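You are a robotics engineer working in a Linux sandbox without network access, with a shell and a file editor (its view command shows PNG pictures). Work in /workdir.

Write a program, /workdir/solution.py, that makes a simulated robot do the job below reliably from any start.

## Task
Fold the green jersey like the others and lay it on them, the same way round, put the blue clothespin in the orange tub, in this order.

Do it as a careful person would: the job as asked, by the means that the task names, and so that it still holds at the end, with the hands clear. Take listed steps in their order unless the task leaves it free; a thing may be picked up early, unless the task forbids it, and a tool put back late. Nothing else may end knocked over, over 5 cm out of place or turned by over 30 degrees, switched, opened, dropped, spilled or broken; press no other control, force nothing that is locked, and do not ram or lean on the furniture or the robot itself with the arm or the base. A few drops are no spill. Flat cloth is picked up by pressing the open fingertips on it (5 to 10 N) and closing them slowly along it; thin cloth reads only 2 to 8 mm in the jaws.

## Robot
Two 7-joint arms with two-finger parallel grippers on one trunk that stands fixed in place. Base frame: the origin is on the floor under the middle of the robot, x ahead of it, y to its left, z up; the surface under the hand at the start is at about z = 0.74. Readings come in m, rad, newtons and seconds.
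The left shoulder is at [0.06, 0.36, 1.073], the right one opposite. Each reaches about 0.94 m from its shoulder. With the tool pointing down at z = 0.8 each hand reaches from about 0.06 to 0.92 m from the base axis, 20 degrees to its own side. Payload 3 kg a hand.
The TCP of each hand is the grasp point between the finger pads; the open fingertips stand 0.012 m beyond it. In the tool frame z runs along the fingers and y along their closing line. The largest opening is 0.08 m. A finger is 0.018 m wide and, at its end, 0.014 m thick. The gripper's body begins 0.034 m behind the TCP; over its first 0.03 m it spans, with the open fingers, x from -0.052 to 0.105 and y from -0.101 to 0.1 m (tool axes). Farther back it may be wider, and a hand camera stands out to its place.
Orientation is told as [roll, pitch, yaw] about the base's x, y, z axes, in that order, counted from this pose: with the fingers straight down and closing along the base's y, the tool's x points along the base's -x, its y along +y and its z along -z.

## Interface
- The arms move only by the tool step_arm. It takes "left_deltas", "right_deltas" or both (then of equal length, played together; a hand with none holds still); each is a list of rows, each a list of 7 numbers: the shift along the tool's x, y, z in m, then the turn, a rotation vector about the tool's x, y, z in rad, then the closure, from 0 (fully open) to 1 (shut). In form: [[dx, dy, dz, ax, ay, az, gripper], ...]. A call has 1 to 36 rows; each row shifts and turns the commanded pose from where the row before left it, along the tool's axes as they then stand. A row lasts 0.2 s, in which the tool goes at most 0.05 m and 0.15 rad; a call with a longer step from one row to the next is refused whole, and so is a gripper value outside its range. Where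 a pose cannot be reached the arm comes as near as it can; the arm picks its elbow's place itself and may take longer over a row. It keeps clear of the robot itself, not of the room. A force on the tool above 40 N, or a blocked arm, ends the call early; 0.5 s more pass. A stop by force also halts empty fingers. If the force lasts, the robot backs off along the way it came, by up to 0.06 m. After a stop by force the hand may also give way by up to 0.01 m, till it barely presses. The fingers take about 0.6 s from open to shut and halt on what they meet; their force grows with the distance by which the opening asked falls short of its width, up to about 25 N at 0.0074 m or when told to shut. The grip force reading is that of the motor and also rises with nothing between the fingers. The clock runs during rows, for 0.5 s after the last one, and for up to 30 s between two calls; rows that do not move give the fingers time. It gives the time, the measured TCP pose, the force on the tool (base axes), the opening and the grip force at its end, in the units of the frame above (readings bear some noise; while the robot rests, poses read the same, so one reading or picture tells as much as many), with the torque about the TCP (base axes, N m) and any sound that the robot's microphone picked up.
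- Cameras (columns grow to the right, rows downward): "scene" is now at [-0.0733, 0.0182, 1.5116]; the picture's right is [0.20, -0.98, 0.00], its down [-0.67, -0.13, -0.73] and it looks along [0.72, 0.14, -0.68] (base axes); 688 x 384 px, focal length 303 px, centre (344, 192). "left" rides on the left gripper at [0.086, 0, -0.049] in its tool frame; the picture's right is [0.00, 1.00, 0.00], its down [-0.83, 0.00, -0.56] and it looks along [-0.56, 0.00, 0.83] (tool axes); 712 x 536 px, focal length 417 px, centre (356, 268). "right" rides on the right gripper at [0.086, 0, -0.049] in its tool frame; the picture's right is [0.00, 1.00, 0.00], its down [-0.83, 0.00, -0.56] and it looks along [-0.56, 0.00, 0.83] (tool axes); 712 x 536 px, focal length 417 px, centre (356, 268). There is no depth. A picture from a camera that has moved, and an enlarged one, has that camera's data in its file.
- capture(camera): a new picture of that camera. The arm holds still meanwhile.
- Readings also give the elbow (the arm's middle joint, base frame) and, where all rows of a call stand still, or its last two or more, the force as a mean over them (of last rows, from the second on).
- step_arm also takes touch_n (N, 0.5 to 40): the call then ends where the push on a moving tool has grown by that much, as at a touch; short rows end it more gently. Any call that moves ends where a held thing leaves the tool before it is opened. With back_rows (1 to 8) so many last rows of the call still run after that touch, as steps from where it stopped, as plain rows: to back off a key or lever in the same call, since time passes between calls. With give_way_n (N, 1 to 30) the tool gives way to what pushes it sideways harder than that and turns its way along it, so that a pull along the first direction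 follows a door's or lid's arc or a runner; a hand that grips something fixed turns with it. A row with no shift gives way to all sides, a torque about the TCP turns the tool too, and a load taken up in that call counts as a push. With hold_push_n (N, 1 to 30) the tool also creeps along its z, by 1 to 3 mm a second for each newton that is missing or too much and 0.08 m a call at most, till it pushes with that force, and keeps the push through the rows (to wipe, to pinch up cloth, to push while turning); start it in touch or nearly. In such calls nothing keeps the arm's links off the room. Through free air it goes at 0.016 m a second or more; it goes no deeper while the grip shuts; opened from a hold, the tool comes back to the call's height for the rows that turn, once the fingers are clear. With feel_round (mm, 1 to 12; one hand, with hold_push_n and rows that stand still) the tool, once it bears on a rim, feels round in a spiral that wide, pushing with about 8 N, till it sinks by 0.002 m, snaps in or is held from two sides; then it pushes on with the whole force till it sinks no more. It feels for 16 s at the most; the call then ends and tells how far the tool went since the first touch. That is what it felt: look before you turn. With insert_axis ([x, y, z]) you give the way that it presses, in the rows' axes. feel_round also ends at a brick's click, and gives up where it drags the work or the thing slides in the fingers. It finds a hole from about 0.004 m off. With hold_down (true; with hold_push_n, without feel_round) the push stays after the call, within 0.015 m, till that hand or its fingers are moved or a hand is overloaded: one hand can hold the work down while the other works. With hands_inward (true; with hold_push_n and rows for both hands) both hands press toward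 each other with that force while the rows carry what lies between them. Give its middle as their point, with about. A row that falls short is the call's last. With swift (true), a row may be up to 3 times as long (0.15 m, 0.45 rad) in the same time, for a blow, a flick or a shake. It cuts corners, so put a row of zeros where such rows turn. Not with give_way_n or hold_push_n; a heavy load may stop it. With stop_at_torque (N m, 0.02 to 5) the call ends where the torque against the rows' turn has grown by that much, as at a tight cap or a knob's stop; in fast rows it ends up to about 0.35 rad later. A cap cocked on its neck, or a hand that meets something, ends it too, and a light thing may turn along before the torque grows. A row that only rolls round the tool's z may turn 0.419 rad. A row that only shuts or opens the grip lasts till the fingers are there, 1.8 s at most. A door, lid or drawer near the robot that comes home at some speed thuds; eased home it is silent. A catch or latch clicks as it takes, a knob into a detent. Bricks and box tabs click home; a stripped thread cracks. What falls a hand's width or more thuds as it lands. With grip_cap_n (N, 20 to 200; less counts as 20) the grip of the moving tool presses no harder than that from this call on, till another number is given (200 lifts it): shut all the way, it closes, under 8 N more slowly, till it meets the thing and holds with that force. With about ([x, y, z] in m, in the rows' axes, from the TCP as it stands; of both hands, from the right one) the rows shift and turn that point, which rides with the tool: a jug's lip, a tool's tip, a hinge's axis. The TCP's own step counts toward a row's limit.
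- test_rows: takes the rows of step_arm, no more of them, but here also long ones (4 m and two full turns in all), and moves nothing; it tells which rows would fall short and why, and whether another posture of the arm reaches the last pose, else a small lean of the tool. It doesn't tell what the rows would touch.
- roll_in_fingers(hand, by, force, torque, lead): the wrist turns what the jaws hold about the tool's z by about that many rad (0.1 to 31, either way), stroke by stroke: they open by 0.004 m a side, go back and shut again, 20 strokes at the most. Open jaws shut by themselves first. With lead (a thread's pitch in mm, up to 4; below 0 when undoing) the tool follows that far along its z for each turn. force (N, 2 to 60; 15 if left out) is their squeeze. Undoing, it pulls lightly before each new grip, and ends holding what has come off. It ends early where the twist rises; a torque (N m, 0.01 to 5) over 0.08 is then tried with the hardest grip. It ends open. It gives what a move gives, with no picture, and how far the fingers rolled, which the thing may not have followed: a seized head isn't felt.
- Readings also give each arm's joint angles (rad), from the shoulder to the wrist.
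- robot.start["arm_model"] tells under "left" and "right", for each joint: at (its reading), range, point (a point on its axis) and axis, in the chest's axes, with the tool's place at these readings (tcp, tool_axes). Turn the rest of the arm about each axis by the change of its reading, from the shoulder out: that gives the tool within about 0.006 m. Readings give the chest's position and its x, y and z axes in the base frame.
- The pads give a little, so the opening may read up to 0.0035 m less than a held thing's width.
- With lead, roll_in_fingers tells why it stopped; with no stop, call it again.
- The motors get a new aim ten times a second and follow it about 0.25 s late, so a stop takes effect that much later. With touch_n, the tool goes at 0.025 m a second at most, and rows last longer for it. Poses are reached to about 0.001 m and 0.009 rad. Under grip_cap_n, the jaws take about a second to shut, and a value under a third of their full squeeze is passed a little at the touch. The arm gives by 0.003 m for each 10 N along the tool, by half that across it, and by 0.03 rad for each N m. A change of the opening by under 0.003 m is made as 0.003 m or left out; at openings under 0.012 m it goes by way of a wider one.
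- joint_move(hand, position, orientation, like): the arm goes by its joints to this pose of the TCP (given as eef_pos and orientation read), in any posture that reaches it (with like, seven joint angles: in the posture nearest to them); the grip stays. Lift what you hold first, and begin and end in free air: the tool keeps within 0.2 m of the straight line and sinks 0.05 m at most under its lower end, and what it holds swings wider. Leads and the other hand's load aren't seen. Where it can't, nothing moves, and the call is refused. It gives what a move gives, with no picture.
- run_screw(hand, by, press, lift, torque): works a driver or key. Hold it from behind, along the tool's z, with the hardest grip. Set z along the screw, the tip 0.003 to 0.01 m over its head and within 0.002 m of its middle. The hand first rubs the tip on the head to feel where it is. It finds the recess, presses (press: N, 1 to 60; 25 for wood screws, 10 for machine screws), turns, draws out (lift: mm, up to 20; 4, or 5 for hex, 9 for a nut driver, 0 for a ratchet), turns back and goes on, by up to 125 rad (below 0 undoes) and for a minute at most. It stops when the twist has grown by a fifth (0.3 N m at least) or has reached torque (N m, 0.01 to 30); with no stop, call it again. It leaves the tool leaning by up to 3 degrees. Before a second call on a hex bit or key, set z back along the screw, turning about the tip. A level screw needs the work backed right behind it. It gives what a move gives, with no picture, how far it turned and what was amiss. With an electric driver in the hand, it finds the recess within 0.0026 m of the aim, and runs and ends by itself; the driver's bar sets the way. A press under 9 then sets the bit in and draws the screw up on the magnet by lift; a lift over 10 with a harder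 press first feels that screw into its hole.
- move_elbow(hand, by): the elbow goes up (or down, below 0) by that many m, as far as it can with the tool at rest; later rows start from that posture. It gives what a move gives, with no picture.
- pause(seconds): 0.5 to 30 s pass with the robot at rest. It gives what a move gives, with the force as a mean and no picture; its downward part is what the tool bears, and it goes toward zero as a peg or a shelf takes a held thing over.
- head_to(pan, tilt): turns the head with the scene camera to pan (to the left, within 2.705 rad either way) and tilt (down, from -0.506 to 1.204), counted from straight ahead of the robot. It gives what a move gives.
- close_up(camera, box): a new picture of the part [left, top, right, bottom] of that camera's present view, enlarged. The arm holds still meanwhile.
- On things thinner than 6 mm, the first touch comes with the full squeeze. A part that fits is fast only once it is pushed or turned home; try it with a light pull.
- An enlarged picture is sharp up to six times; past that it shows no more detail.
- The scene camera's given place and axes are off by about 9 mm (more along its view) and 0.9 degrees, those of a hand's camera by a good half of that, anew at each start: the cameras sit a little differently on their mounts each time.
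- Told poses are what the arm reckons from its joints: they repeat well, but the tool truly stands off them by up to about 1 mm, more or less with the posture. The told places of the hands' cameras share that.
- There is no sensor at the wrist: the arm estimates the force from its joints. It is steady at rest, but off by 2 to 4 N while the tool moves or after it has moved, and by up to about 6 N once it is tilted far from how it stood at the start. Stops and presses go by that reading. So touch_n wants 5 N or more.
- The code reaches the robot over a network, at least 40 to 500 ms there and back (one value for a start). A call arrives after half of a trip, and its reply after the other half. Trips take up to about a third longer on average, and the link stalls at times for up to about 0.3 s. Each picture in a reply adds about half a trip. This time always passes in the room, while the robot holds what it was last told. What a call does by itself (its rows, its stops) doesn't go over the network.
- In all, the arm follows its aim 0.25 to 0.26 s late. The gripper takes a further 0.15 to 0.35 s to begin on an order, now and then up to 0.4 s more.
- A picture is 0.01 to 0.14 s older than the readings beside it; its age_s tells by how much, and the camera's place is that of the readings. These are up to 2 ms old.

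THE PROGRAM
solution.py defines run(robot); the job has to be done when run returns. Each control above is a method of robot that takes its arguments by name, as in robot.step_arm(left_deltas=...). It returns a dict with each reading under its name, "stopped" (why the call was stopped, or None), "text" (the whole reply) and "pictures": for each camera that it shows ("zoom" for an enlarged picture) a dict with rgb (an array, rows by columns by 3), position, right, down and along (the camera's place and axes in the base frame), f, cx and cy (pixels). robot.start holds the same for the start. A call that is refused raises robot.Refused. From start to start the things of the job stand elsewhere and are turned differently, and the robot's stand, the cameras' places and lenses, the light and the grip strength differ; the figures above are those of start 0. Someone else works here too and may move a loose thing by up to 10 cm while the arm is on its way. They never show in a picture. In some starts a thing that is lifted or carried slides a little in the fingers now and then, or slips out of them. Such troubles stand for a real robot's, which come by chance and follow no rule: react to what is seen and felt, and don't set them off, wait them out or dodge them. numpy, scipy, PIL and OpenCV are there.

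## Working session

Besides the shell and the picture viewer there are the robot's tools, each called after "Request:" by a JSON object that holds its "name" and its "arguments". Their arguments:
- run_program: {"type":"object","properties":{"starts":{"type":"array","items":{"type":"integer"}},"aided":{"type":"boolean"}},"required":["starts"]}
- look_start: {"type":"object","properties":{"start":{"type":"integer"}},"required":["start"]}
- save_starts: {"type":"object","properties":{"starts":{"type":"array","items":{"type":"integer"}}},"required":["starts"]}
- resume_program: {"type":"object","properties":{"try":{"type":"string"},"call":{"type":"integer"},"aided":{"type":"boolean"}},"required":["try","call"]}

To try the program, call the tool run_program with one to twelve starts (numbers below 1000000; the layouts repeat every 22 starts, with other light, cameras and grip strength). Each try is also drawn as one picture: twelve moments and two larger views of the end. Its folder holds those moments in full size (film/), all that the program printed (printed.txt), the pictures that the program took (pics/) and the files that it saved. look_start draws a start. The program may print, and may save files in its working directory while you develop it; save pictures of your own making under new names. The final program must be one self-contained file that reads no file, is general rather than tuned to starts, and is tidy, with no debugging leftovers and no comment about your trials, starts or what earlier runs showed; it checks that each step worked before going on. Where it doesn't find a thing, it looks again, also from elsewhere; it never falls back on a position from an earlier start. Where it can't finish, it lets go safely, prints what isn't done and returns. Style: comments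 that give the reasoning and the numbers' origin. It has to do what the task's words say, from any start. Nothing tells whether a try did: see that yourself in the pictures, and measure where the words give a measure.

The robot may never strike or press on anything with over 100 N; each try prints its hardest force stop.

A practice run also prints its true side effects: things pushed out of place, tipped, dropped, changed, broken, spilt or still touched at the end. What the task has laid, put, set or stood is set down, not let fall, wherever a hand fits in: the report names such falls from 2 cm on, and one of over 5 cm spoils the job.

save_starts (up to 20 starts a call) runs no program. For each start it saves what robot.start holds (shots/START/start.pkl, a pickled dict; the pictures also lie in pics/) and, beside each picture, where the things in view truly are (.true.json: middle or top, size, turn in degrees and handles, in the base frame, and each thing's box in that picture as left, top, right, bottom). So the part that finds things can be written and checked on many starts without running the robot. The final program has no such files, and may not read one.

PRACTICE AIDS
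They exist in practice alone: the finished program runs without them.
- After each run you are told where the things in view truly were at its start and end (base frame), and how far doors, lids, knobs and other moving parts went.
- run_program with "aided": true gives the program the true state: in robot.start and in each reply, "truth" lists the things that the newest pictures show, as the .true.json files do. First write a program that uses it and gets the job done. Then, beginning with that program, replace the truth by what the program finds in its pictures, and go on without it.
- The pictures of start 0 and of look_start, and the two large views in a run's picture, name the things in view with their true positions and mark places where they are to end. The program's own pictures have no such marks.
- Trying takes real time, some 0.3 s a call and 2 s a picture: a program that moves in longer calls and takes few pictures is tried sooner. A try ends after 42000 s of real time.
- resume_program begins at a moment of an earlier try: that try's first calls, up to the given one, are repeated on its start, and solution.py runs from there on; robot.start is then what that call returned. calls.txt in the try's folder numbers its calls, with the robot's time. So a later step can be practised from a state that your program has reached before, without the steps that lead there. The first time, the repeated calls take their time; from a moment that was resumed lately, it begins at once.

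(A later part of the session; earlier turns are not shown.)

```bash
cd /workdir; sed -n 1,420p src/b_job.py
```

```text
# ---------------------------------------------------------------------------- the job

# The small things: colour, size, top, and how they are gripped (height of the TCP, opening,
# least reading when held). The tub is taken by a long wall, above the pin that lies in it.
Kind = namedtuple('Kind', 'name colour size top grip_z opening least')
TUB = Kind('the orange tub', 'orange', TUB_SIZE, TUB_TOP, TUB_TOP - 0.002, 0.036, 0.0015)
PIN = Kind('the blue clothespin', 'blue', PIN_SIZE, PIN_TOP, TABLE + 0.016, 0.045, 0.008)

FLAT_LENGTH = COLLAR[1]
ACROSS = {'left': -90, 'right': 90}     # jaws close along x, with the cameras on the outside
HANG = np.array([0.66, 0.04, 1.48])     # the jersey, 0.56 m from tip to tip, hangs clear of all


class Job:
    def __init__(self, robot):
        self.robot, self.arms = robot, Arms(robot)
        self.pan = robot.start['head pan, tilt'][0]
        self.scene_error = np.zeros(2)  # of the scene camera, in parts of its focal length
        self.seen = {}                  # kind: where it was seen last
        self.tub_home = None            # set while the tub stands aside
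        self.heap = self.pile = None

    # ------------------------------------------------------------------------ finding things

    def scene(self, box):
        picture = self.arms.picture('scene', box)
        picture['cx'] += picture['f'] * self.scene_error[0]
        picture['cy'] += picture['f'] * self.scene_error[1]
        return picture

    def overview(self, pan):
        self.robot.head_to(pan=float(pan), tilt=0.62)
        return self.scene([114, 62, 574, 322])

    def views(self):
        """Pictures of the whole table: from the head first, then from either hand."""
        self.arms.rest()
        for turn in (0, 0.4, -0.4):
            yield self.overview(self.pan + turn)
        for hand in HANDS:
            for y in (0.6, 0.2):
                yield self.arms.look(hand, np.array([0.7, y * SIDE[hand]]), ACROSS[hand])
            self.arms.rest([hand])

    def search(self, find, name, first=None):
        """What find makes of the first picture, or else of any other; and that picture."""
        for source in ([first] if first else [], self.views()):
            for picture in source:
                found = find(picture)
                if found is not None:
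                    return found, picture
        raise Setback(f'{name} was not found')

    def finder(self, kind, near, within):
        return lambda picture: find_thing(picture, kind.colour, kind.size, kind.top, near, within,
                                          self.pile)

    def locate_heap(self):
        def find(picture):
            found = outlines(footprint(picture, 'green', TABLE + 0.005, TABLE + 0.025))
            return found[0] if found and area(found[0]) > 0.01 else None
        self.heap = rectangle(self.search(find, 'the green jersey')[0])

    def locate_pile(self):
        """Looks at the pile from close by."""
        for _ in range(3):
            picture = self.arms.look('right', self.pile.origin, 90)
            pile = find_pile(picture)
            if pile is None:
                self.pile = self.search(find_pile, 'the pile')[0]
                continue
            moved, self.pile = distance(pile.origin, self.pile.origin), pile
            if moved < 0.04:
                return
        raise Setback('the pile was not seen clearly')

    def survey(self):
        self.locate_heap()
        self.pan = np.arctan2(self.heap.origin[1], self.heap.origin[0] + 0.07)
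        view = self.overview(self.pan)
        rough, seen_in = self.search(find_pile, 'the pile', view)
        self.pile = rough
        self.locate_pile()
        # The hand camera is the truer one, so the pile serves to set the scene camera right.
        error = (pixel(seen_in, [*rough.origin, PILE_TOP])
                 - pixel(seen_in, [*self.pile.origin, PILE_TOP])) / seen_in['f']
        if seen_in is view and np.linalg.norm(error) < 0.045:
            self.scene_error = error
            view['cx'] += view['f'] * error[0]
            view['cy'] += view['f'] * error[1]
        x, y = self.heap.origin[0], self.pile.origin[1]
        self.front = self.search(lambda picture: table_edge(picture, (x - 0.08, y + 0.15), 0, -1),
                                 "the table's front edge",
                                 self.arms.look('right', np.array([x - 0.15, y]), 90))[0]
        self.ends = [self.search(lambda picture: table_edge(
            picture, self.heap.origin + [0.1, 0.2 * way], 1, way), "the table's end", view)[0]
                     for way in (-1, 1)]
        for kind in (TUB, PIN):
            self.seen[kind] = self.search(self.finder(kind, self.heap.origin, 0.7), kind.name,
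                                          view)[0]
        # The hands reach equally well with the hem at y = -0.24. It moves right, as far as the
        # left hand allows, to leave the tub room on the table; and it keeps clear of the pile.
        self.hem = max(np.clip(self.ends[1] - 0.66, -0.34, -0.24),
                       self.pile.corners()[:, 1].max() + 0.025)
        self.arms.rest(['right'])

    # ------------------------------------------------------------------------ tub and pin

    @staticmethod
    def grip_on(kind, thing, hand):
        """Where and in which posture this hand grips the thing; None where it is too far."""
        spot = thing.origin
        if kind is TUB:
            walls = thing.world([[side * (TUB_SIZE[1] - TUB_WALL) / 2, 0] for side in (-1, 1)])
            spot = walls[np.argmin(distance(walls, SHOULDER[hand][:2]))]
        at = np.r_[spot, kind.grip_z]
        pose = reaching(hand, at, wrap(thing.yaw, bearing(hand, at), 180))
        if np.hypot(*pose[1:]) > 10:
            pose = gripping(hand, at, thing.yaw, 45) if kind is PIN else None
        return None if pose is None else (at, pose)

    def hand_for(self, thing):
        return min(HANDS, key=lambda hand: distance(thing.origin, SHOULDER[hand][:2]))

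    def inspect(self, kind, hand):
        """Looks at the thing from just above, till it lies where it was thought to lie."""
        for _ in range(4):
            guess = self.seen[kind]
            yaw = wrap(guess.yaw, bearing(hand, guess.origin), 180)
            picture = self.arms.look(hand, guess.origin, yaw, 0.2 if kind is TUB else 0.16)
            thing = self.finder(kind, guess.origin, 0.15)(picture)
            self.seen[kind] = thing or self.search(self.finder(kind, guess.origin, 0.4),
                                                   kind.name)[0]
            if thing and distance(thing.origin, guess.origin) < 0.02:
                return picture
        raise Setback(f'{kind.name} was not seen clearly')

    def take(self, kind, hand):
        """Grips the thing gently; gives the place of the grip."""
        for _ in range(3):
            self.inspect(kind, hand)
            grip = self.grip_on(kind, self.seen[kind], hand)
            if grip is None:
                raise Setback(f'{kind.name} is out of reach')
            at, pose = grip
            self.arms.move({hand: [To(at + [0, 0, 0.04], pose, kind.opening)]}, grip_cap_n=20)
            if not self.arms.move({hand: [To(at, rows=4)]}, touch_n=10):
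                self.arms.move({hand: [To(gap=0)]})
                if self.arms.gap(hand) > kind.least:
                    return at
            self.arms.release([hand], kind.opening)
        raise Setback(f'{kind.name} could not be gripped')

    def carry(self, kind, hand, goal):
        """Takes the thing and sets it down with its middle at the goal. It is carried just clear
        of the table, or of what lies in the way, so that a slip does no harm."""
        for _ in range(3):
            at = self.take(kind, hand)
            thing = self.seen[kind]
            way = polyline([thing.origin, goal])
            others = [(self.heap, HEAP_TOP), (self.pile, PILE_TOP + 0.03)]
            others += [(seen, other.top) for other, seen in self.seen.items() if other is not kind]
            lift = 0.006 + max([0] + [top - TABLE + 0.01 for other, top in others if other and
                                      other.clearance(way).min() < kind.size[0] / 2 + 0.025])
            end = at + [*(goal - thing.origin), 0]
            try:
                self.arms.move({hand: [To(at + [0, 0, lift], rows=2),
                                       To(end + [0, 0, lift], rows=2 + len(way) // 8),
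                                       To(end + [0, 0, 0.006]), To(end, rows=2)]})
            except Setback:
                self.seen[kind] = Frame(thing.origin + (self.arms.at(hand) - at)[:2], thing.yaw,
                                        thing.size)
                self.let_go()
                continue
            self.arms.release([hand], kind.opening)
            self.seen[kind] = Frame(goal, thing.yaw, thing.size)
            self.inspect(kind, hand)
            if distance(self.seen[kind].origin, goal) < 0.02:
                return
        raise Setback(f'{kind.name} could not be moved')

    def parking(self, kind):
        """A hand and a near place for a thing that is off the folding ground and off the way to
        the pile; None if it lies clear already."""
        thing = self.seen[kind]
        reach = np.ptp(thing.corners(), axis=0) / 2
        way = cKDTree(polyline([(self.front + 0.2, self.hem), self.pile.origin]))

        def room(spots):
            beside = np.maximum(self.hem - 0.1 - spots[:, 1], spots[:, 1] - self.hem - FLAT_LENGTH - 0.04)
            return np.min([beside, way.query(spots)[0] - 0.18, self.heap.clearance(spots) - 0.1],
                          axis=0) - reach[1]

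        if room(thing.origin[None])[0] > 0.03:
            return None
        spots = np.mgrid[self.front + reach[0] + 0.025:0.86:0.02,
                         self.ends[0] + 0.045:self.ends[1] - 0.045:0.005].reshape(2, -1).T
        free = room(spots) > 0
        for other, seen in self.seen.items():
            if other is not kind:       # with room for the open fingers beside either
                free &= seen.clearance(spots) > kind.size[0] / 2 + 0.04
        cost = distance(spots, thing.origin) - 3 * np.minimum(room(spots), 0.06)
        if kind is TUB:                 # at the front, to leave the pin a place behind it
            cost += 2 * spots[:, 0]
        for spot in spots[free][np.argsort(cost[free])]:
            for hand in sorted(HANDS, key=lambda hand: distance(spot, SHOULDER[hand][:2])):
                grip = distance(spot, SHOULDER[hand][:2]) < 0.78 and self.grip_on(kind, thing, hand)
                if grip and in_reach(hand, grip[0] + [*(spot - thing.origin), 0], grip[1]):
                    return hand, spot
        raise Setback(f'there is no room to put {kind.name} aside')

    def clear_table(self):
        """The jersey needs more room than there is between the pile and the tub."""
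        for kind in (TUB, PIN):
            plan = self.parking(kind)
            if plan:
                self.inspect(kind, plan[0])
                plan = self.parking(kind)
            if plan:
                if kind is TUB:
                    self.tub_home = plan[0], self.seen[TUB].origin
                self.carry(kind, *plan)
        self.arms.rest()
        for hand in HANDS:      # cloth wants the full grip again
            self.arms.move({hand: [To(self.arms.at(hand) + [0, 0, 0.005])]}, grip_cap_n=200)

    def return_tub(self):
        if self.tub_home:
            self.carry(TUB, *self.tub_home)
            self.tub_home = None

    def pin_into_tub(self):
        hand = self.hand_for(Frame((self.seen[TUB].origin + self.seen[PIN].origin) / 2, 0))
        for _ in range(3):
            # The pin goes lengthwise into the half of the tub that the other pin leaves free.
            picture = self.inspect(TUB, hand)
            tub = self.seen[TUB]
            if self.pin_is_in(picture):
                return
            yellow = tub.local(places(footprint(picture, 'yellow', PIN_TOP)))
            yellow = yellow[np.all(abs(yellow) < np.array(TUB_SIZE[::-1]) / 2 - TUB_WALL, axis=1)]
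            spot = tub.world([-0.011 * np.sign(yellow[:, 0].mean()) if len(yellow) else 0, 0])
            at = self.take(PIN, hand)
            pose = posture(wrap(tub.yaw, bearing(hand, spot), 180))
            over, floor = TUB_TOP + 0.035, PIN.grip_z + 0.004
            try:
                self.arms.move({hand: [To([*at[:2], over], rows=2), To([*spot, over], pose, rows=6),
                                       To([*spot, TUB_TOP + 0.022], rows=2)]})
                self.arms.move({hand: [To([*spot, floor], rows=8)]}, touch_n=5)
                if self.arms.at(hand)[2] > floor + 0.016:
                    raise Setback('the pin came down on the rim')
                self.arms.release([hand], self.arms.gap(hand) + 0.008)
            except Setback:
                if self.arms.holds(hand):
                    self.arms.move({hand: [To([*spot, over]), To([*at[:2], over]), To(at, rows=4)]})
                self.let_go()
        if not self.pin_is_in(self.inspect(TUB, hand)):
            raise Setback('the clothespin did not go into the tub')

    def pin_is_in(self, picture):
        blue = self.seen[TUB].local(places(footprint(picture, 'blue', PIN_TOP)))
        inside = np.all(abs(blue) < np.array(TUB_SIZE[::-1]) / 2 - TUB_WALL / 2, axis=1)
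        return inside.sum() * CELL ** 2 > 0.3 * np.prod(PIN_SIZE)

    def let_go(self):
        """Lowers what the hands still hold till it touches, opens them, and lifts them."""
        high, low = {}, {}
        for hand in filter(self.arms.holds, HANDS):
            x, y, z = self.arms.at(hand)
            x = max(x, self.front + 0.05)
            pose = reaching(hand, [x, y, TABLE], self.arms.pose(hand)[0])
            high[hand] = [To([x, y, z + 0.01]), To([x, y, min(z + 0.01, 0.86)], pose)]
            low[hand] = [To([x, y, TABLE + 0.016])]
        if high:
            with suppress(Setback, self.robot.Refused):
                self.arms.move(high)
                self.arms.move(low, touch_n=6)
        for hand in HANDS:
            with suppress(Setback, self.robot.Refused):
                self.arms.release([hand], 0.045)

    # ------------------------------------------------------------------------ unfolding

    def cloth(self, pictures, z=TABLE + 0.005):
        """The jersey's outline and print. Of two pictures, each serves for its own end."""
        mask = footprint(pictures[0], 'green', z)
        if len(pictures) == 2:
            middle = (pictures[0]['position'][1] + pictures[1]['position'][1]) / 2
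            column = int((MAP_CORNER[1] - middle) / CELL)
            mask[:, column:] = footprint(pictures[1], 'green', z)[:, column:]
        found = outlines(mask)
        if not found or area(found[0]) < 0.01:
            raise Setback('the jersey is not where it should be')
        return found[0], lettering(mask, found[0])

    def from_above(self, x, y, apart=0.24, z=TABLE + 0.005):
        ways = {}
        for hand in HANDS:
            at = [x, y + apart * SIDE[hand], 1.05]
            ways[hand] = [To(at, reaching(hand, at, ACROSS[hand]), OPEN)]
        self.arms.move(ways)
        return self.cloth([self.arms.picture(hand) for hand in HANDS], z)

    def take_tip(self):
        """The left hand pinches the jersey's leftmost tip. Where that is too far for it, the
        right hand draws the tip nearer first."""
        tip = self.heap.origin + [0, np.ptp(self.heap.corners()[:, 1]) / 2]
        hand = None
        for _ in range(6):
            last, hand = hand, 'left' if distance(tip, SHOULDER['left'][:2]) < 0.84 else 'right'
            if last not in (None, hand):
                self.arms.rest([last])
            yaw = -70 if hand == 'left' else -90
            outline = self.cloth([self.arms.look(hand, tip - [0, 0.02], yaw, 0.24)])[0]
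            outline = outline[outline[:, 0] > self.front + 0.03]
            guess, tip = tip, outline[outline[:, 1] > outline[:, 1].max() - 0.003].mean(axis=0)
            if distance(tip, guess) > 0.04:
                continue
            inward = angle(outline[distance(outline, tip) < 0.05].mean(axis=0) - tip)
            spot = tip + 0.017 * heading(inward)
            pose = gripping(hand, [*spot, TABLE + 0.011], inward, 75)
            self.arms.pinch({hand: (spot, pose)}, spot + heading(inward), 0.045, 0.001)
            if hand == 'left':
                return spot
            tip = np.array([min(spot[0], 0.7), spot[1] + 0.2])
            self.arms.move({hand: [To([*spot, 0.78]), To([*tip, 0.79], rows=6), To([*tip, 0.76])]})
            self.arms.release([hand])
        raise Setback('no tip of the jersey could be taken')

    def lowest_corner(self):
        """The lowest point of the hanging jersey. The right hand's camera tells its height and
        its x; the scene camera, square to that view, tells its y."""
        side = self.arms.picture('right')
        column, row = pixel(self.arms.picture('scene'), [*HANG[:2], 1.0])
        behind = self.scene([int(column) - 70, int(row) - 40, int(column) + 70, int(row) + 70])

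        def lowest(picture, axis, level):
            mask = cv2.morphologyEx(np.uint8(coloured(picture, 'green')), cv2.MORPH_OPEN,
                                    np.ones((3, 3)))
            points = sight(picture, np.argwhere(mask)[:, ::-1], axis, level)
            points = points[distance(points[:, :2], HANG[:2]) < 0.15]
            if len(points) < 300:
                raise Setback('the jersey does not hang from the hand')
            z = np.sort(points[:, 2])[10]
            return np.r_[points[points[:, 2] < z + 0.02, :2].mean(axis=0), z]

        y = lowest(behind, 0, lowest(side, 1, HANG[1])[0])[1]
        return lowest(side, 1, y)

    def take_diagonal(self):
        """Hangs the jersey by a tip and takes the corner that hangs lowest with the right hand.
        Gives the length of cloth between the hands."""
        spot = self.take_tip()
        self.robot.head_to(pan=0.0, tilt=0.6)
        level = posture(90, 75)
        self.arms.move({
            'left': [To([*spot, 0.85]), To([0.66, (spot[1] + HANG[1]) / 2, 1.1], posture(-40, 10)),
                     To(HANG, posture(-40, 50))],
            'right': [To(), To([0.58, -0.40, 1.14], posture(35, 15, 90)),
                      To([0.66, -0.26, 1.04], level, 0.065)]})
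        along = tool_axes(level)[:, 2]
        for _ in range(3):
            for back in (0.10, 0.0):
                # The pads close 0.02 m above the very tip, with the cloth well between them.
                at = self.lowest_corner() + [0, 0, 0.02] + (0.008 - back) * along
                if at[2] < 0.9:
                    raise Setback('the jersey hangs too low')
                self.arms.move({'right': [To(at, rows=3)] + ([] if back else [To(gap=0)])})
            if self.arms.holds('right'):
                return distance(self.arms.at('left'), self.arms.at('right'))
            self.arms.move({'right': [To(gap=0.065), To(at - 0.14 * along, rows=3)]})
        raise Setback('the hanging corner could not be caught')

    def sweep(self, ys, yaws, path):
        """Both hands, each at its own y, follow one path of (x, z, rows)."""
        ways = {hand: [] for hand in HANDS}
        for x, z, rows in path:
            for hand in HANDS:
                pose = reaching(hand, [x, ys[hand], z], yaws[hand])
                at = [x, ys[hand], max(z, TABLE + 0.012 + body_depth(pose))]
                ways[hand].append(To(at, pose, rows=rows))
        return ways

    def lay_away(self, ys, yaws, far):
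        """Lowers the hanging jersey in front of the table and draws it over the front edge, which
        smooths it; the side that faced the robot comes to lie on top."""
        near = self.front - 0.05
        self.arms.move(self.sweep(ys, yaws, [(near, 1.0, 4), (near + 0.09, 0.88, 4),
                                             (far - 0.1, 0.80, 6), (far, 0.768, 4)]))
        self.arms.release(HANDS)

    def spread(self):
        """From any heap to the jersey lying flat, held up by a shoulder and the hem corner below."""
        length = self.take_diagonal()
        if length < 0.46:       # from a cuff to the far hem corner is over 0.5 m
            raise Setback('the jersey was not taken by a tip')
        # Held by a cuff and the far hem corner, the jersey hangs doubled along that diagonal.
        # Laid toward the robot it shows its collar and the other shoulder.
        middle = np.clip(-0.04, self.hem + 0.235, self.hem + 0.27)
        ys = {hand: middle + SIDE[hand] * (length - 0.025) / 2 for hand in HANDS}
        slack = {hand: ys[hand] - 0.03 * SIDE[hand] for hand in HANDS}
        ways = self.sweep(slack, ACROSS, [(0.72, 1.14, 1)])
        near = 0.46 + 0.4 * (self.front - 0.51)
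        rest = self.sweep(ys, ACROSS, [(0.72, 1.14, 2), (near + 0.36, 1.07, 4),
                                       (near + 0.16, 0.86, 7), (near, 0.80, 5)])
        self.arms.move(ways)
        self.arms.move(rest)
        self.arms.move({'left': [To([self.front + 0.01, ys['left'] - 0.015, 0.79], rows=3),
                                 To(gap=0.03), To([self.front + 0.01, ys['left'], 0.86], rows=2),
                                 To([0.69, middle + 0.24, 1.05], posture(-90), OPEN)]})
        outline = self.cloth([self.arms.picture('left')])[0]
        guesses = []
        for yaw in (20, 45, 70):
            turn = Frame((0, 0), yaw)
            cuff = outline[np.argmax(outline @ turn.world((0.9, 0.44)))]
            guesses.append(Frame(cuff - turn.world(CUFF_TOP), yaw))
        shape = polyline([CUFF_LOW, CUFF_TOP, SEAM, COLLAR, NECK, mirrored(COLLAR)])
        jersey, share = match(shape, outline, guesses, self.front)
```

```bash
cd /workdir; sed -n 420,700p src/b_job.py
```

```text
        jersey, share = match(shape, outline, guesses, self.front)
        corner = self.arms.at('right')[:2]
        require(share > 0.75 and distance(jersey.world(HEM_CORNER), corner) < 0.15,
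                'the shoulder was not found')
        shoulder = outline[np.argmin(distance(outline, jersey.world(SHOULDER_HOLD)))]
        spot = shoulder - 0.018 * heading(jersey.yaw)
        pose = gripping('left', [*spot, TABLE + 0.011], jersey.yaw, 90)
        if pose is None:
            raise Setback('the shoulder is out of reach')
        pose[0] = wrap(pose[0], -130, 180)      # with the camera away from the other hand
        self.arms.pinch({'left': (spot, pose)}, jersey.origin)
        # The hand turns along with the jersey, so that the cloth is not twisted in its hold.
        self.hold_up({'left': np.clip(pose[0] + 90 - jersey.yaw, -125, -90), 'right': 90}, spot)

    def hold_up(self, yaws, spot):
        ys = {'left': self.hem + 0.40, 'right': self.hem + 0.015}
        ways = self.sweep(ys, yaws, [(self.front - 0.04, 1.2, 6), (self.front - 0.04, 1.2, 2)])
        ways['left'][0] = ways['left'][0]._replace(at=np.add(ways['left'][0].at, [0, -0.04, 0]))
        over = [0.62, ys['left'] - 0.085, 1.0]
        self.arms.move({
            'left': [To([*spot, 0.83], rows=2), To(over, reaching('left', over, yaws['left']))]
                    + ways['left'],
            'right': [To(), To([0.58, ys['right'] - 0.01, 1.0], posture(90))] + ways['right']})
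        self.lay_away(ys, yaws, max(0.845, self.front + 0.31))

    def flat_jersey(self):
        """The frame of the jersey (origin in the middle of the hem) lying flat, print up."""
        for _ in range(3):
            outline, white = self.from_above(0.69, self.hem + 0.235)
            shape = polyline([SEAM, COLLAR, NECK] + [mirrored(p) for p in
                             (COLLAR, SEAM, CUFF_TOP, CUFF_LOW, ARMPIT, HEM_CORNER)]
                             + [HEM_CORNER, ARMPIT])
            guess = Frame((outline[:, 0].max() - 0.18, outline[:, 1].min()), 90)
            jersey, share = match(shape, outline, [guess], self.front)
            if share < 0.6:
                break
            uv = jersey.local(outline)
            if share > 0.8 and len(white) > 500:
                return jersey, uv
            # Print down, or not smooth: turn it over by its near side.
            u = max(-0.155, self.front + 0.036 - jersey.origin[0])
            self.turn_over(jersey, uv, u, max(0.845, self.front + 0.31))
        raise Setback('the jersey did not come to lie flat')

    # ------------------------------------------------------------------------ folding

    def turn_over(self, jersey, uv, u, far):
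        """Pinches both ends of a lengthwise line, lifts, and lays the jersey down turned over. The
        strip on the near side of that line hangs down behind and ends folded on top."""
        low, high = crossings(uv, 0, u)
        require(high - low > 0.35, 'the jersey does not lie spread out')
        spots = {'left': jersey.world((u, high - 0.022)), 'right': jersey.world((u, low + 0.021))}
        spots = self.arms.pinch({hand: (spots[hand], posture(ACROSS[hand] + jersey.yaw - 90))
                                 for hand in HANDS}, jersey.world((u, 0.24)))
        ys = {'right': self.hem + 0.02, 'left': self.hem + 0.02 + distance(*spots.values())}
        ways = self.sweep(ys, ACROSS, [(self.front - 0.01, 1.0, 5), (self.front - 0.04, 1.16, 4)])
        self.arms.move({hand: [To([*(spots[hand] - [0.02, 0]), 0.83], rows=3)] + ways[hand]
                        for hand in HANDS})
        self.lay_away(ys, ACROSS, far)

    def fold_far_side(self):
        jersey, uv = self.flat_jersey()
        self.turn_over(jersey, uv, -self.width / 2, max(0.86, self.front + 0.32))

    def fold_near_side(self):
        outline = self.from_above(0.69, self.hem + 0.235)[0]
        shape = polyline([COLLAR, NECK] + [mirrored(p) for p in
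                         (COLLAR, SEAM, CUFF_TOP, CUFF_LOW, ARMPIT, HEM_CORNER)] + [(0.09, 0)])
        guess = Frame((outline[:, 0].max() - self.width / 2, outline[:, 1].min()), 90)
        jersey, share = match(shape, outline, [guess], self.front)
        slope, offset = edge_line(jersey.local(outline), 1, 0.05, 0.41)
        require(share > 0.7 and abs(slope) < 0.08 and abs(offset + 0.46 * slope - self.width / 2) < 0.02,
                'the first side fold is crooked')
        # From here on u counts from the crease.
        crease = Frame(jersey.world((offset, 0)), jersey.yaw - np.degrees(slope))
        uv = crease.local(outline)
        corner = uv[np.argmin(uv.sum(axis=1))]
        u = max(uv[:, 0].min() + 0.022, self.front + 0.028 - crease.world((0, 0.33))[0])
        sleeve = np.array([u, np.mean(crossings(uv[uv[:, 1] > 0.2], 0, u))])
        holds = {'left': sleeve, 'right': corner + [0.014, 0.018]}
        spots = {hand: (crease.world(holds[hand]), posture(ACROSS[hand] + crease.yaw - 90))
                 for hand in HANDS}
        spots = self.arms.pinch(spots, crease.world((0, 0.3)))
        holds = {hand: crease.local(spots[hand]) for hand in HANDS}
        # The jersey is drawn toward the robot first, so that both hands can reach its far side;
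        # and to the right, if the pile allows it and the right hand would not reach the collar.
        x = self.front + 0.02 + self.width
        beside = polyline(self.pile.corners()[[0, 1, 2, 3, 0]])
        free = np.max(beside[beside[:, 0] < x + 0.03, 1], initial=-1) + 0.025
        drawn = Frame((x, min(crease.origin[1], max(free, -0.15))), 90)
        ways = {}
        for hand, (u, v) in holds.items():
            radius = -self.width - u
            way = [To([*crease.world((u - 0.01, v)), 0.77], rows=2),
                   To([*drawn.world((u, v)), 0.772], posture(ACROSS[hand]), rows=6)]
            for turn in np.radians([40, 75, 105, 135]):
                # Cloth in the jaws and in the bend shortens the flap by about 0.025 m.
                place = drawn.world((-self.width - (radius - 0.025 * turn / np.pi) * np.cos(turn), v))
                way.append(To([*place, 0.757 + max(0.025, 0.75 * radius * np.sin(turn))], rows=2))
            short, z = (0.022, 0.772) if hand == 'left' else (0.028, 0.765)
            ways[hand] = way + [To([*drawn.world((radius - self.width - short, v)), z], rows=2)]
        self.arms.move(ways)
        self.free_sleeve()

    def free_sleeve(self):
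        self.arms.release(HANDS, onward=(0.035, 0))

    def strip(self):
        """The frame of the jersey folded lengthwise (origin in the middle of the hem), and its
        outline in that frame."""
        outline = self.from_above(self.front + 0.13, self.hem + 0.235, z=TABLE + 0.008)[0]
        rough = Frame((outline[:, 0].mean(), outline[:, 1].min()), 90)
        near, far = (np.array(edge_line(rough.local(outline), side, 0.05, 0.42)) for side in (-1, 1))
        slope, offset = (near + far) / 2
        strip = Frame(rough.world((offset, 0)), 90 - np.degrees(slope))
        uv = strip.local(outline)
        strip.origin = strip.world((0, np.median([crossings(uv, 0, u)[0] for u in
                                                  np.linspace(-0.07, 0.07, 9)])))
        uv = strip.local(outline)
        widths = np.polyval(far - near, [0.0, 0.45])
        require(abs(widths - self.width).max() < 0.028 and abs(uv[:, 1].max() - FLAT_LENGTH) < 0.03,
                'the second side fold is crooked')
        return strip, uv

    def take_shoulders(self, strip, uv):
        """Pinches both corners of the collar end. The hands are close together here: the right
        one comes in low from the robot's side and always stays under the left arm."""
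        near, far = crossings(uv, 1, 0.41)
        spots = {hand: strip.world((u, crossings(uv, 0, u)[1] - 0.018))
                 for hand, u in (('left', far - 0.019), ('right', near + 0.019))}
        for toward in strip.yaw - 90 + np.arange(15, 50, 5):
            poses = {'left': posture(strip.yaw - 270), 'right': posture(toward + 180, 36, toward)}
            if in_reach('right', [*spots['right'], TABLE + 0.012], poses['right']):
                break
        x, y = spots['right']
        self.arms.move({'left': [To([*spots['left'], 0.98], poses['left'], 0.04)],
                        'right': [To([x, -0.15, 0.93], posture(175), 0.04)]})
        self.arms.move({'right': [To([x - 0.01, y - 0.15, 0.80], posture(180, 30, -10)),
                                  To([x, y, 0.782], poses['right'])]})
        spots = self.arms.pinch({hand: (spots[hand], poses[hand]) for hand in HANDS},
                                strip.world((0, 0.3)), thick=0.001, above=0.025)
        return {hand: strip.local(spots[hand]) for hand in HANDS}, poses

    def fold_in_half(self):
        strip, uv = self.strip()
        holds, poses = self.take_shoulders(strip, uv)
        held, length = np.mean([v for _, v in holds.values()]), uv[:, 1].max()

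        def through(path):
            ways = {hand: [] for hand in HANDS}
            for v, z, rows in path:
                for hand, (u, own) in holds.items():
                    at = [*strip.world((u, v + own - held)), z]
                    pose = posture(strip.yaw + 90, 36, -10)
                    if hand == 'left':
                        pose = reaching(hand, at, poses[hand][0])
                    elif v > held - 0.05:
                        pose = poses[hand]
                    ways[hand].append(To(at, pose, rows=rows))
            self.arms.move(ways)

        # Lifting the collar end by 0.2 m draws the hem 0.1 m after it. It is drawn on till the
        # left hand can reach it, at y = -0.11.
        pull = max(0.0, -0.11 - strip.origin[1] - 0.10)
        hem = 0.10 + pull
        through([(held - 0.005, 0.80, 3), (held, 0.95, 6), (held + pull, 0.95, 1 + int(pull / 0.025)),
                 (hem + length / 2, 0.935, 5), (hem + 0.15, 0.905, 4)])
        hem = self.hem_under_hands(strip, hem)
        end = hem + length - held + 0.012
        through([(end + 0.05, 0.85, 4), (end + 0.012, 0.80, 3), (end, 0.775, 3)])
        self.arms.release(HANDS, onward=-0.03 * heading(strip.yaw))
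        x, y = strip.world((0, hem + length / 4))
        self.arms.move({'right': [To(self.arms.at('right') - [0.03, 0.1, 0], posture(175, 22, -40)),
                                  To([x - 0.03, y - 0.3, 1.0], posture(150))],
                        'left': [To(), To([self.arms.at('left')[0], y + 0.05, 0.98])]})
        return self.bundle(x, y, strip.yaw - 180)

    def hem_under_hands(self, strip, expected):
        mask = footprint(self.arms.picture('right'), 'green', TABLE + 0.006)
        uv = strip.local(places(mask))
        uv = uv[(abs(uv[:, 0]) < 0.07) & (abs(uv[:, 1] - expected) < 0.07)]
        if len(uv) < 200:
            return expected
        return np.median([crossings(uv, 0, u)[0] for u in np.linspace(-0.06, 0.03, 9)])

    def bundle(self, x, y, yaw):
        """The rectangle of the folded jersey on the table, with v toward its collar."""
        outline = self.from_above(x, y, 0.2, TABLE + 0.012)[0]
        bundle = squared(outline, yaw)
        require(abs(bundle.size - self.pile.size).max() < 0.04,
                'the jersey is not folded to the size of the others')
        return bundle

    # ------------------------------------------------------------------------ onto the pile

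    def slide_onto_pile(self, bundle, rise=0.085, advance=0.0):
        """Draws the bundle by its right side, first round on the table and then up onto the pile.

        Drawn at one point, it turns about a pivot beyond its middle and then trails straight
        behind the hand. The point is chosen so that it trails the same way round as the pile.
        """
        self.locate_pile()
        pile, hold = self.pile, np.array([bundle.size[0] / 2 - 0.016, 0.0])
        for _ in range(4):
            # A plate's centre of percussion: its squared radius of gyration over the arm.
            pivot = -hold * np.sum(bundle.size ** 2) / 12 / np.sum(hold ** 2)
            way = pile.local(pile.origin + pile.world(pivot) - bundle.world(pivot))
            hold[1] = np.clip(hold[0] * way[1] / way[0], -0.08, 0.08)
        turn = wrap(pile.yaw - bundle.yaw)
        spot = bundle.world(hold)
        end = np.r_[pile.world(hold - [0.008, 0]), PILE_TOP + 0.017]
        last = gripping('right', end, pile.yaw, 40, upright=6)
        if last is None:
            raise Setback('the pile is out of reach')
        first = within_turn('right', spot, wrap(bundle.yaw, last[0] - turn, 180))
        self.arms.move({'right': [To([*spot, 0.93], posture(first), 0.045)]})
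        self.arms.pinch({'right': (spot, posture(first))}, bundle.origin, 0.045, 0.004, 0.002)

        arm, start = distance(hold, pivot), angle(spot - bundle.world(pivot))
        centre, path = bundle.world(pivot), []
        steps = int(abs(turn) / 8) + 1
        for part in np.linspace(0, 1, steps + 1)[1:]:
            centre = centre + advance / steps * heading(start + part * turn)
            path.append((centre + arm * heading(start + part * turn), part))
        path += [(xy, 1.0) for xy in polyline([path[-1][0], end[:2]], 0.025)[1:]]
        ways = []
        for xy, part in path:
            # High enough for the drooping corners while they cross the pile's side, low after.
            inside = pile.local(xy)[0] + pile.size[0] / 2
            z = np.interp(inside, [-0.11, -0.02, 0.06, 0.16, 0.19],
                          [TABLE + 0.024, TABLE + rise, TABLE + rise, end[2] + 0.008, end[2]])
            near = np.clip(1 - distance(xy, end[:2]) / 0.3, 0, 1) ** 0.3
            pose = np.r_[within_turn('right', xy, first + part * (last[0] - first)), near * last[1:]]
            ways.append(To([*xy, z], pose))
        self.draw([To([*spot, TABLE + 0.022], rows=2)] + ways + [To(end, last)], steps)
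        self.arms.move({'right': [To(gap=0.04), To(end + [0, 0, 0.07], rows=3)]})

    def draw(self, ways, steps):
        self.arms.move({'right': ways})

    def check_on_pile(self):
        picture = self.arms.look('right', self.pile.origin, 90)
        laid = squared(self.cloth([picture], PILE_TOP + 0.012)[0], self.pile.yaw)
        return laid

    def fold_and_lay(self):
        self.width = self.pile.size[0] + 0.004
        self.spread()
        self.fold_far_side()
        self.fold_near_side()
        self.slide_onto_pile(self.fold_in_half())
        self.check_on_pile()
        self.heap = None


def run(robot):
    job = Job(robot)
    steps = [('find the things', job.survey), ('make room', job.clear_table),
             ('fold the jersey and lay it on the pile', job.fold_and_lay),
             ('put the tub back', job.return_tub), ('put the clothespin in the tub', job.pin_into_tub)]
    for number, (name, step) in enumerate(steps):
        try:
            step()
        except (Setback, robot.Refused) as trouble:
            print(f'Not done: {"; ".join(name for name, _ in steps[number:])} ({trouble}).')
            job.let_go()
            break
    job.arms.rest()
```

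```bash
cd /workdir; cat src/c_dev.py src/e_var.py; cat make.sh tools/sum.sh; ls runs | tail -30
```

```text
# ============================================================================ development only
import os, time, traceback, re
LOG = open('log.txt', 'w')
def log(*a):
    print(*[np.round(x, 3).tolist() if isinstance(x, (np.ndarray, float, np.floating)) else x for x in a], file=LOG, flush=True)
Frame.__repr__ = lambda s: f'F({s.origin[0]:.3f},{s.origin[1]:.3f} {s.yaw:.1f}' + ('' if s.size is None else f' {s.size[0]:.3f}x{s.size[1]:.3f}') + ')'
class Spy:
    def __init__(s, r): s.r, s.start, s.Refused, s.n, s.truth = r, r.start, r.Refused, 0, {}; s.note(r.start)
    def note(s, r):
        for t in r.get('truth') or []: s.truth[t['name']] = t
    def __getattr__(s, name):
        def call(**k):
            t = time.time(); s.n += 1; r = getattr(s.r, name)(**k); s.note(r)
            who = [f.name for f in traceback.extract_stack() if f.name not in ('call', 'move', 'run', '<module>', 'wrapped', 'picture', '<lambda>', '<listcomp>')][-2:]
            msg = f'#{s.n} {"/".join(who)} {name if name != "step_arm" else ""} {k.get("camera", "")} real {time.time() - t:.0f} t {r.get("t")}'
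            if name == 'step_arm':
                for h in HANDS:
                    if h + '_deltas' in k: msg += f' | {h[0]} n{len(k[h + "_deltas"])} {r[h + "_eef_pos"]} F{r[h + "_force"]} gap {r[h + "_finger_gap"]} q{np.round(r[h + "_joint angles"], 1).tolist()}'
                extra = [l[:230] for l in r['text'].split('\n') if l and not l.startswith(('t:', 'left_', 'right_', 'chest', 'head', 'left joints', 'right joints'))]
                if r['stopped'] or extra: msg += f' !! {r["stopped"]} {extra}'
            log(msg); return r
        return call
def spied(owner, name, show=lambda r: r):
    f = getattr(owner, name) if owner else globals()[name]
    def wrapped(*a, **k):
        r = f(*a, **k); log('  ', name, show(r)); return r
    setattr(owner, name, wrapped) if owner else globals().__setitem__(name, wrapped)
for n in ('find_pile', 'find_thing', 'match', 'squared'): spied(None, n)
spied(None, 'table_edge', lambda r: r and round(r, 3))
spied(Job, 'parking'); spied(Job, 'hem_under_hands', lambda r: round(r, 3))
spied(Job, 'strip', lambda r: (r[0], [np.round(crossings(r[1], 1, v), 3).tolist() for v in (0.03, 0.24, 0.42)], round(r[1][:, 1].max(), 3)))
_low = Job.lowest_corner
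def _lowest(self):
    r = _low(self); J = self.robot.truth.get('green soccer jersey')
    log('   lowest', r, 'true', min(J['own_corners'], key=lambda c: c[2]) if J else None); return r
Job.lowest_corner = _lowest
_cloth = Job.cloth; COUNT = [0]
def _save(self, pictures, z=TABLE + 0.005):
    img = redraw(pictures[0], np.ascontiguousarray(pictures[0]['rgb']), z)
    if len(pictures) == 2:
        c = int((MAP_CORNER[1] - (pictures[0]['position'][1] + pictures[1]['position'][1]) / 2) / CELL)
        img[:, c:] = redraw(pictures[1], np.ascontiguousarray(pictures[1]['rgb']), z)[:, c:]
    who = [f.name for f in traceback.extract_stack() if f.name not in ('_save', 'from_above', 'wrapped')][-1]
    COUNT[0] += 1
    try: r = _cloth(self, pictures, z); y = (r[0][:, 1].min() + r[0][:, 1].max()) / 2
    except Setback: r = None; y = 0
    c = int(np.clip((MAP_CORNER[1] - y) / CELL - 150, 0, 700))
    cv2.imwrite(f'top{COUNT[0]:02d}_{who}.png', img[60:320, c:c + 300, ::-1])
    J = self.robot.truth.get('green soccer jersey')
    if J: log('   J', {k: J[k] for k in ('own_corners', 'neck', 'top_z', 'lies_open')})
    if r is None: raise Setback('the jersey is not where it should be')
    return r
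Job.cloth = _save
_init = Setback.__init__
def _said(self, *a): log('SETBACK', *a); Exception.__init__(self, *a)
Setback.__init__ = _said
START = int(re.findall(r'\d+', os.getcwd())[-1])
_run = run
def run(robot):
    spy = Spy(robot)
    try: _run(spy)
    except Exception: log(traceback.format_exc()); raise
    log('end', {k: (t.get('centre'), t.get('yaw')) for k, t in spy.truth.items() if 'centre' in t})

# ---- variants
_require = require
def require(ok, msg):
    if 'fold' in msg and not ok: log('SOFT', msg)
    else: _require(ok, msg)
if 'log' not in globals(): log = print
_edge = edge_line
def edge_line(uv, side, low, high):
    r = _edge(uv, side, low, high)
    if high == 0.41: log('   crease', np.array(r))
    return r
#     hold v, rise, overshoot
VAR = {2: (0.075, 0.075, 0), 11: (0.075, 0.10, 0), 17: (0.075, 0.13, 0), 6: (0.075, 0.10, 0), 1: (0.075, 0.13, 0), 16: (0.075, 0.075, 0),
       9: (0.075, 0.10, 0), 7: (0.075, 0.13, 0), 5: (-0.085, 0.10, 0), 15: (-0.085, 0.13, 0), 18: (0.045, 0.16, 0), 8: (0.01, 0.16, 0.06)}.get(START % 22, (0.075, 0.11, 0))
def snap(self):
    xy = self.arms.at('right')[:2] + [0, 0.07]
    self.robot.head_to(pan=float(np.arctan2(xy[1], xy[0] + 0.07)), tilt=0.68)
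    self.arms.picture('scene', [234, 132, 454, 262])
def side_view(self):
    at = np.array([0.46, max(-0.10, self.pile.origin[1] + 0.45), 0.92])
    way = angle(self.pile.world((-0.1, 0)) - at[:2])
    with suppress(Setback): self.arms.move({'left': [To([0.5, 0.25, 1.0], posture(way), OPEN), To(at, posture(way, 32))]})
def shots(self):
    snap(self); self.arms.picture('left')
def _free(self):
    at = self.arms.at('left')
    if START % 2:
        self.arms.move({'left': [To(gap=0.03), To(at + [0.01, 0, -0.004]), To(at + [0.07, 0, -0.004], rows=3), To(at + [0.07, 0, 0.06], rows=2)],
                        'right': [To(gap=0.03), To(), To(self.arms.at('right') + [0.045, 0, 0]), To(self.arms.at('right') + [0.045, 0, 0.06])]})
    else:
        self.arms.release(HANDS, onward=(0.035, 0))
        self.arms.wipe('left', at[:2] - [0.055, 0], at[:2] + [0.05, 0], 0.769, opening=0.01)
Job.free_sleeve = _free
def pivot_of(bundle, hold):
    return -hold * np.sum(bundle.size ** 2) / 12 / np.sum(hold ** 2)
def slide(self, bundle, v, rise, over):
    pile = self.pile; hold = np.array([bundle.size[0] / 2 - 0.016, v]); pivot = pivot_of(bundle, hold)
    goal = Frame(pile.world(np.array([0.004, 0]) + over * heading(25)), pile.yaw)
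    arm, spot = distance(hold, pivot), bundle.world(hold)
    p0, p1 = bundle.world(pivot), goal.world(pivot)
    way = angle(p1 - p0); first, last = wrap(angle(spot - p0), way), wrap(angle(goal.world(hold) - p1), way)
    log('   hold', hold, 'turns', way - first, last - way)
    # the pivot's track: a bend at each end, straight between
    poses = []
    def bend(a, b, run):
        n = int(abs(b - a) / 7) + 1; hs = a + (b - a) * np.arange(1, n + 1) / n
        return [(h, run / n * heading(h - (b - a) / n / 2)) for h in hs]
    for _ in range(4):
        b0, b1 = bend(first, way, np.clip(distance(p0, p1) - 0.33, 0, 0.06)), bend(way, last, 0.001 * abs(last - way))
        rest = p1 - p0 - sum(d for _, d in b0 + b1); way = angle(rest)
    n = int(np.linalg.norm(rest) / 0.02) + 1
    p, path = p0, []
    for h, d in b0 + [(way, rest / n)] * n + b1:
        p = p + d; path.append((p + arm * heading(h), h - first))
    end = np.r_[goal.world(hold), PILE_TOP + 0.02]
    turn = last - first
    yaw1 = wrap(pile.yaw, bearing('right', end), 180)
    yaw0 = within_turn('right', spot, wrap(bundle.yaw, yaw1 - turn, 180))
    self.arms.move({'right': [To([*spot, 0.93], posture(yaw0), 0.045)]})
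    self.arms.pinch({'right': (spot, posture(yaw0))}, bundle.origin, 0.045, 0.005, 0.002)
    ways, ins = [To([*spot, TABLE + 0.022], rows=2)], [-1]
    left = np.r_[np.cumsum([distance(a[0], b[0]) for a, b in zip(path, path[1:])][::-1])[::-1], 0]
    for (xy, turned), togo in zip(path, left):
        inside = pile.local(xy)[0] + pile.size[0] / 2
        z = np.interp(inside, [-0.11, -0.02], [TABLE + 0.024, TABLE + rise])
        z = min(z, end[2] + 0.5 * togo + 2.5 * togo ** 2)
        ways.append(To([*xy, z], reaching('right', [*xy, z], yaw0 + turned))); ins.append(inside)
    cuts = sorted({0, len(ways)} | {next(i for i, w in enumerate(ins) if w > d and i > len(b0) - 2) + 1 for d in (-0.02, 0.05, 0.12, 0.175)})
    for a, b in zip(cuts, cuts[1:]):
        self.arms.move({'right': ways[a:b]})
        if a == 0: side_view(self)
        shots(self)
    self.arms.release(['right'], 0.04, 0.025 * pile.axes[0])
def tug(self, laid):
    pile = self.pile; goal = Frame(pile.origin, pile.yaw, laid.size); half = laid.size / 2 - 0.016
    now = distance(laid.corners(), goal.corners()).max()
    holds = [(np.array([s * half[0], v]), 0) for s in (-1, 1) for v in np.linspace(-0.09, 0.075, 12)] + [(np.array([u, -half[1]]), 1) for u in np.linspace(-0.07, 0.07, 9)]
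    best = None
    for hold, k in holds:
        pivot = pivot_of(laid, hold); spot, end = laid.world(hold), goal.world(hold)
        if (end - spot) @ heading(angle(spot - laid.origin)) < -0.002: continue
        yaw = laid.yaw + wrap(angle(end - laid.world(pivot)) - angle(spot - laid.world(pivot)))
        after = Frame(end - Frame((0, 0), yaw).world(hold), yaw, laid.size)
        pose = gripping('right', [*spot, PILE_TOP + 0.013], laid.yaw + 90 * k, 20)
        miss = distance(after.corners(), goal.corners()).max()
        if pose is not None and (best is None or miss < best[0]): best = miss, hold, k, spot, end, pose
    log('TUG', now, *(best[:2] if best else ()))
    if now < 0.011 or best is None or best[0] > now - 0.004: return False
    miss, hold, k, spot, end, pose = best
    out = np.sign(hold[k]) * laid.axes[k]; end = end + 0.003 * out
    self.arms.move({'right': [To([*spot, 0.93], pose, 0.04)]})
    self.arms.pinch({'right': (spot, pose)}, laid.origin, 0.04, 0.004, PILE_TOP - TABLE + 0.002)
    self.arms.move({'right': [To([*spot, PILE_TOP + 0.024], rows=2), To([*end, PILE_TOP + 0.024], rows=3 + int(distance(spot, end) / 0.015))]})
    self.arms.release(['right'], 0.04, 0.025 * out)
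    return True
def _fold(self):
    self.width = self.pile.size[0] + 0.004
    log('PLAN', VAR, 'hem', self.hem, 'front', self.front, 'ends', np.array(self.ends), 'pile', self.pile)
    try:
        self.spread(); self.fold_far_side(); self.fold_near_side()
        bundle = self.fold_in_half()
        self.arms.rest(['left'])
        self.arms.wipe('right', bundle.world((0, bundle.size[1] / 2 - 0.115)), bundle.world((0, bundle.size[1] / 2 + 0.01)), 0.779, posture(bundle.yaw + 180), OPEN)
        bundle = squared(self.cloth([self.arms.look('right', bundle.origin, 90)], TABLE + 0.012)[0], bundle.yaw)
        self.locate_pile()
        slide(self, bundle, *VAR)
        for again in range(3):
            laid = self.check_on_pile(); shots(self)
            log('LAID', self.pile.local(laid.origin), wrap(laid.yaw - self.pile.yaw), laid.size, self.pile.size)
            log('PILE', [(k[7:11], t['centre'], t['yaw']) for k, t in getattr(self.robot, 'truth', {}).items() if 'folded' in k])
            if again == 2 or not tug(self, laid): break
    except Setback:
        self.let_go()
    self.arms.rest()
    self.heap = None
Job.fold_and_lay = _fold
#!/bin/sh
# make.sh [extra files]: solution.py = core (+ development parts)
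cd /workdir/src && cat a_base.py b_job.py "$@" > /workdir/solution.py && python3 -m py_compile /workdir/solution.py && wc -l /workdir/solution.py
#!/bin/sh
for d in $(ls -d runs/$1_start* | sort -t t -k3 -n); do s=${d##*start}; echo "== $s L$((s%22)) $(cat $d/printed.txt | head -3 | cut -c1-200)"; grep -h "^PLAN\|SETBACK\|SOFT\|^LAID\|^PILE\|^TUG\|crease \|   hold\|!! [^N]\|out of reach\|Traceback\|Error" $d/log.txt | grep -v "force on the tool changed" | sed 's/F\[[^]]*\]//g; s/q\[[^]]*\]//g; s/ends \[[^]]*\]//; s/front [0-9.]*//' | cut -c1-${2:-230}; done
011_start95
012_start51
012_start7
012_start95
013_start7
013_start95
014_start271
014_start66
014_start68
014_start69
014_start70
014_start72
014_start74
014_start75
014_start82
014_start83
014_start84
014_start85
015_start103
015_start104
015_start105
015_start106
015_start293
015_start89
015_start90
015_start93
015_start94
015_start96
015_start97
015_start99
```

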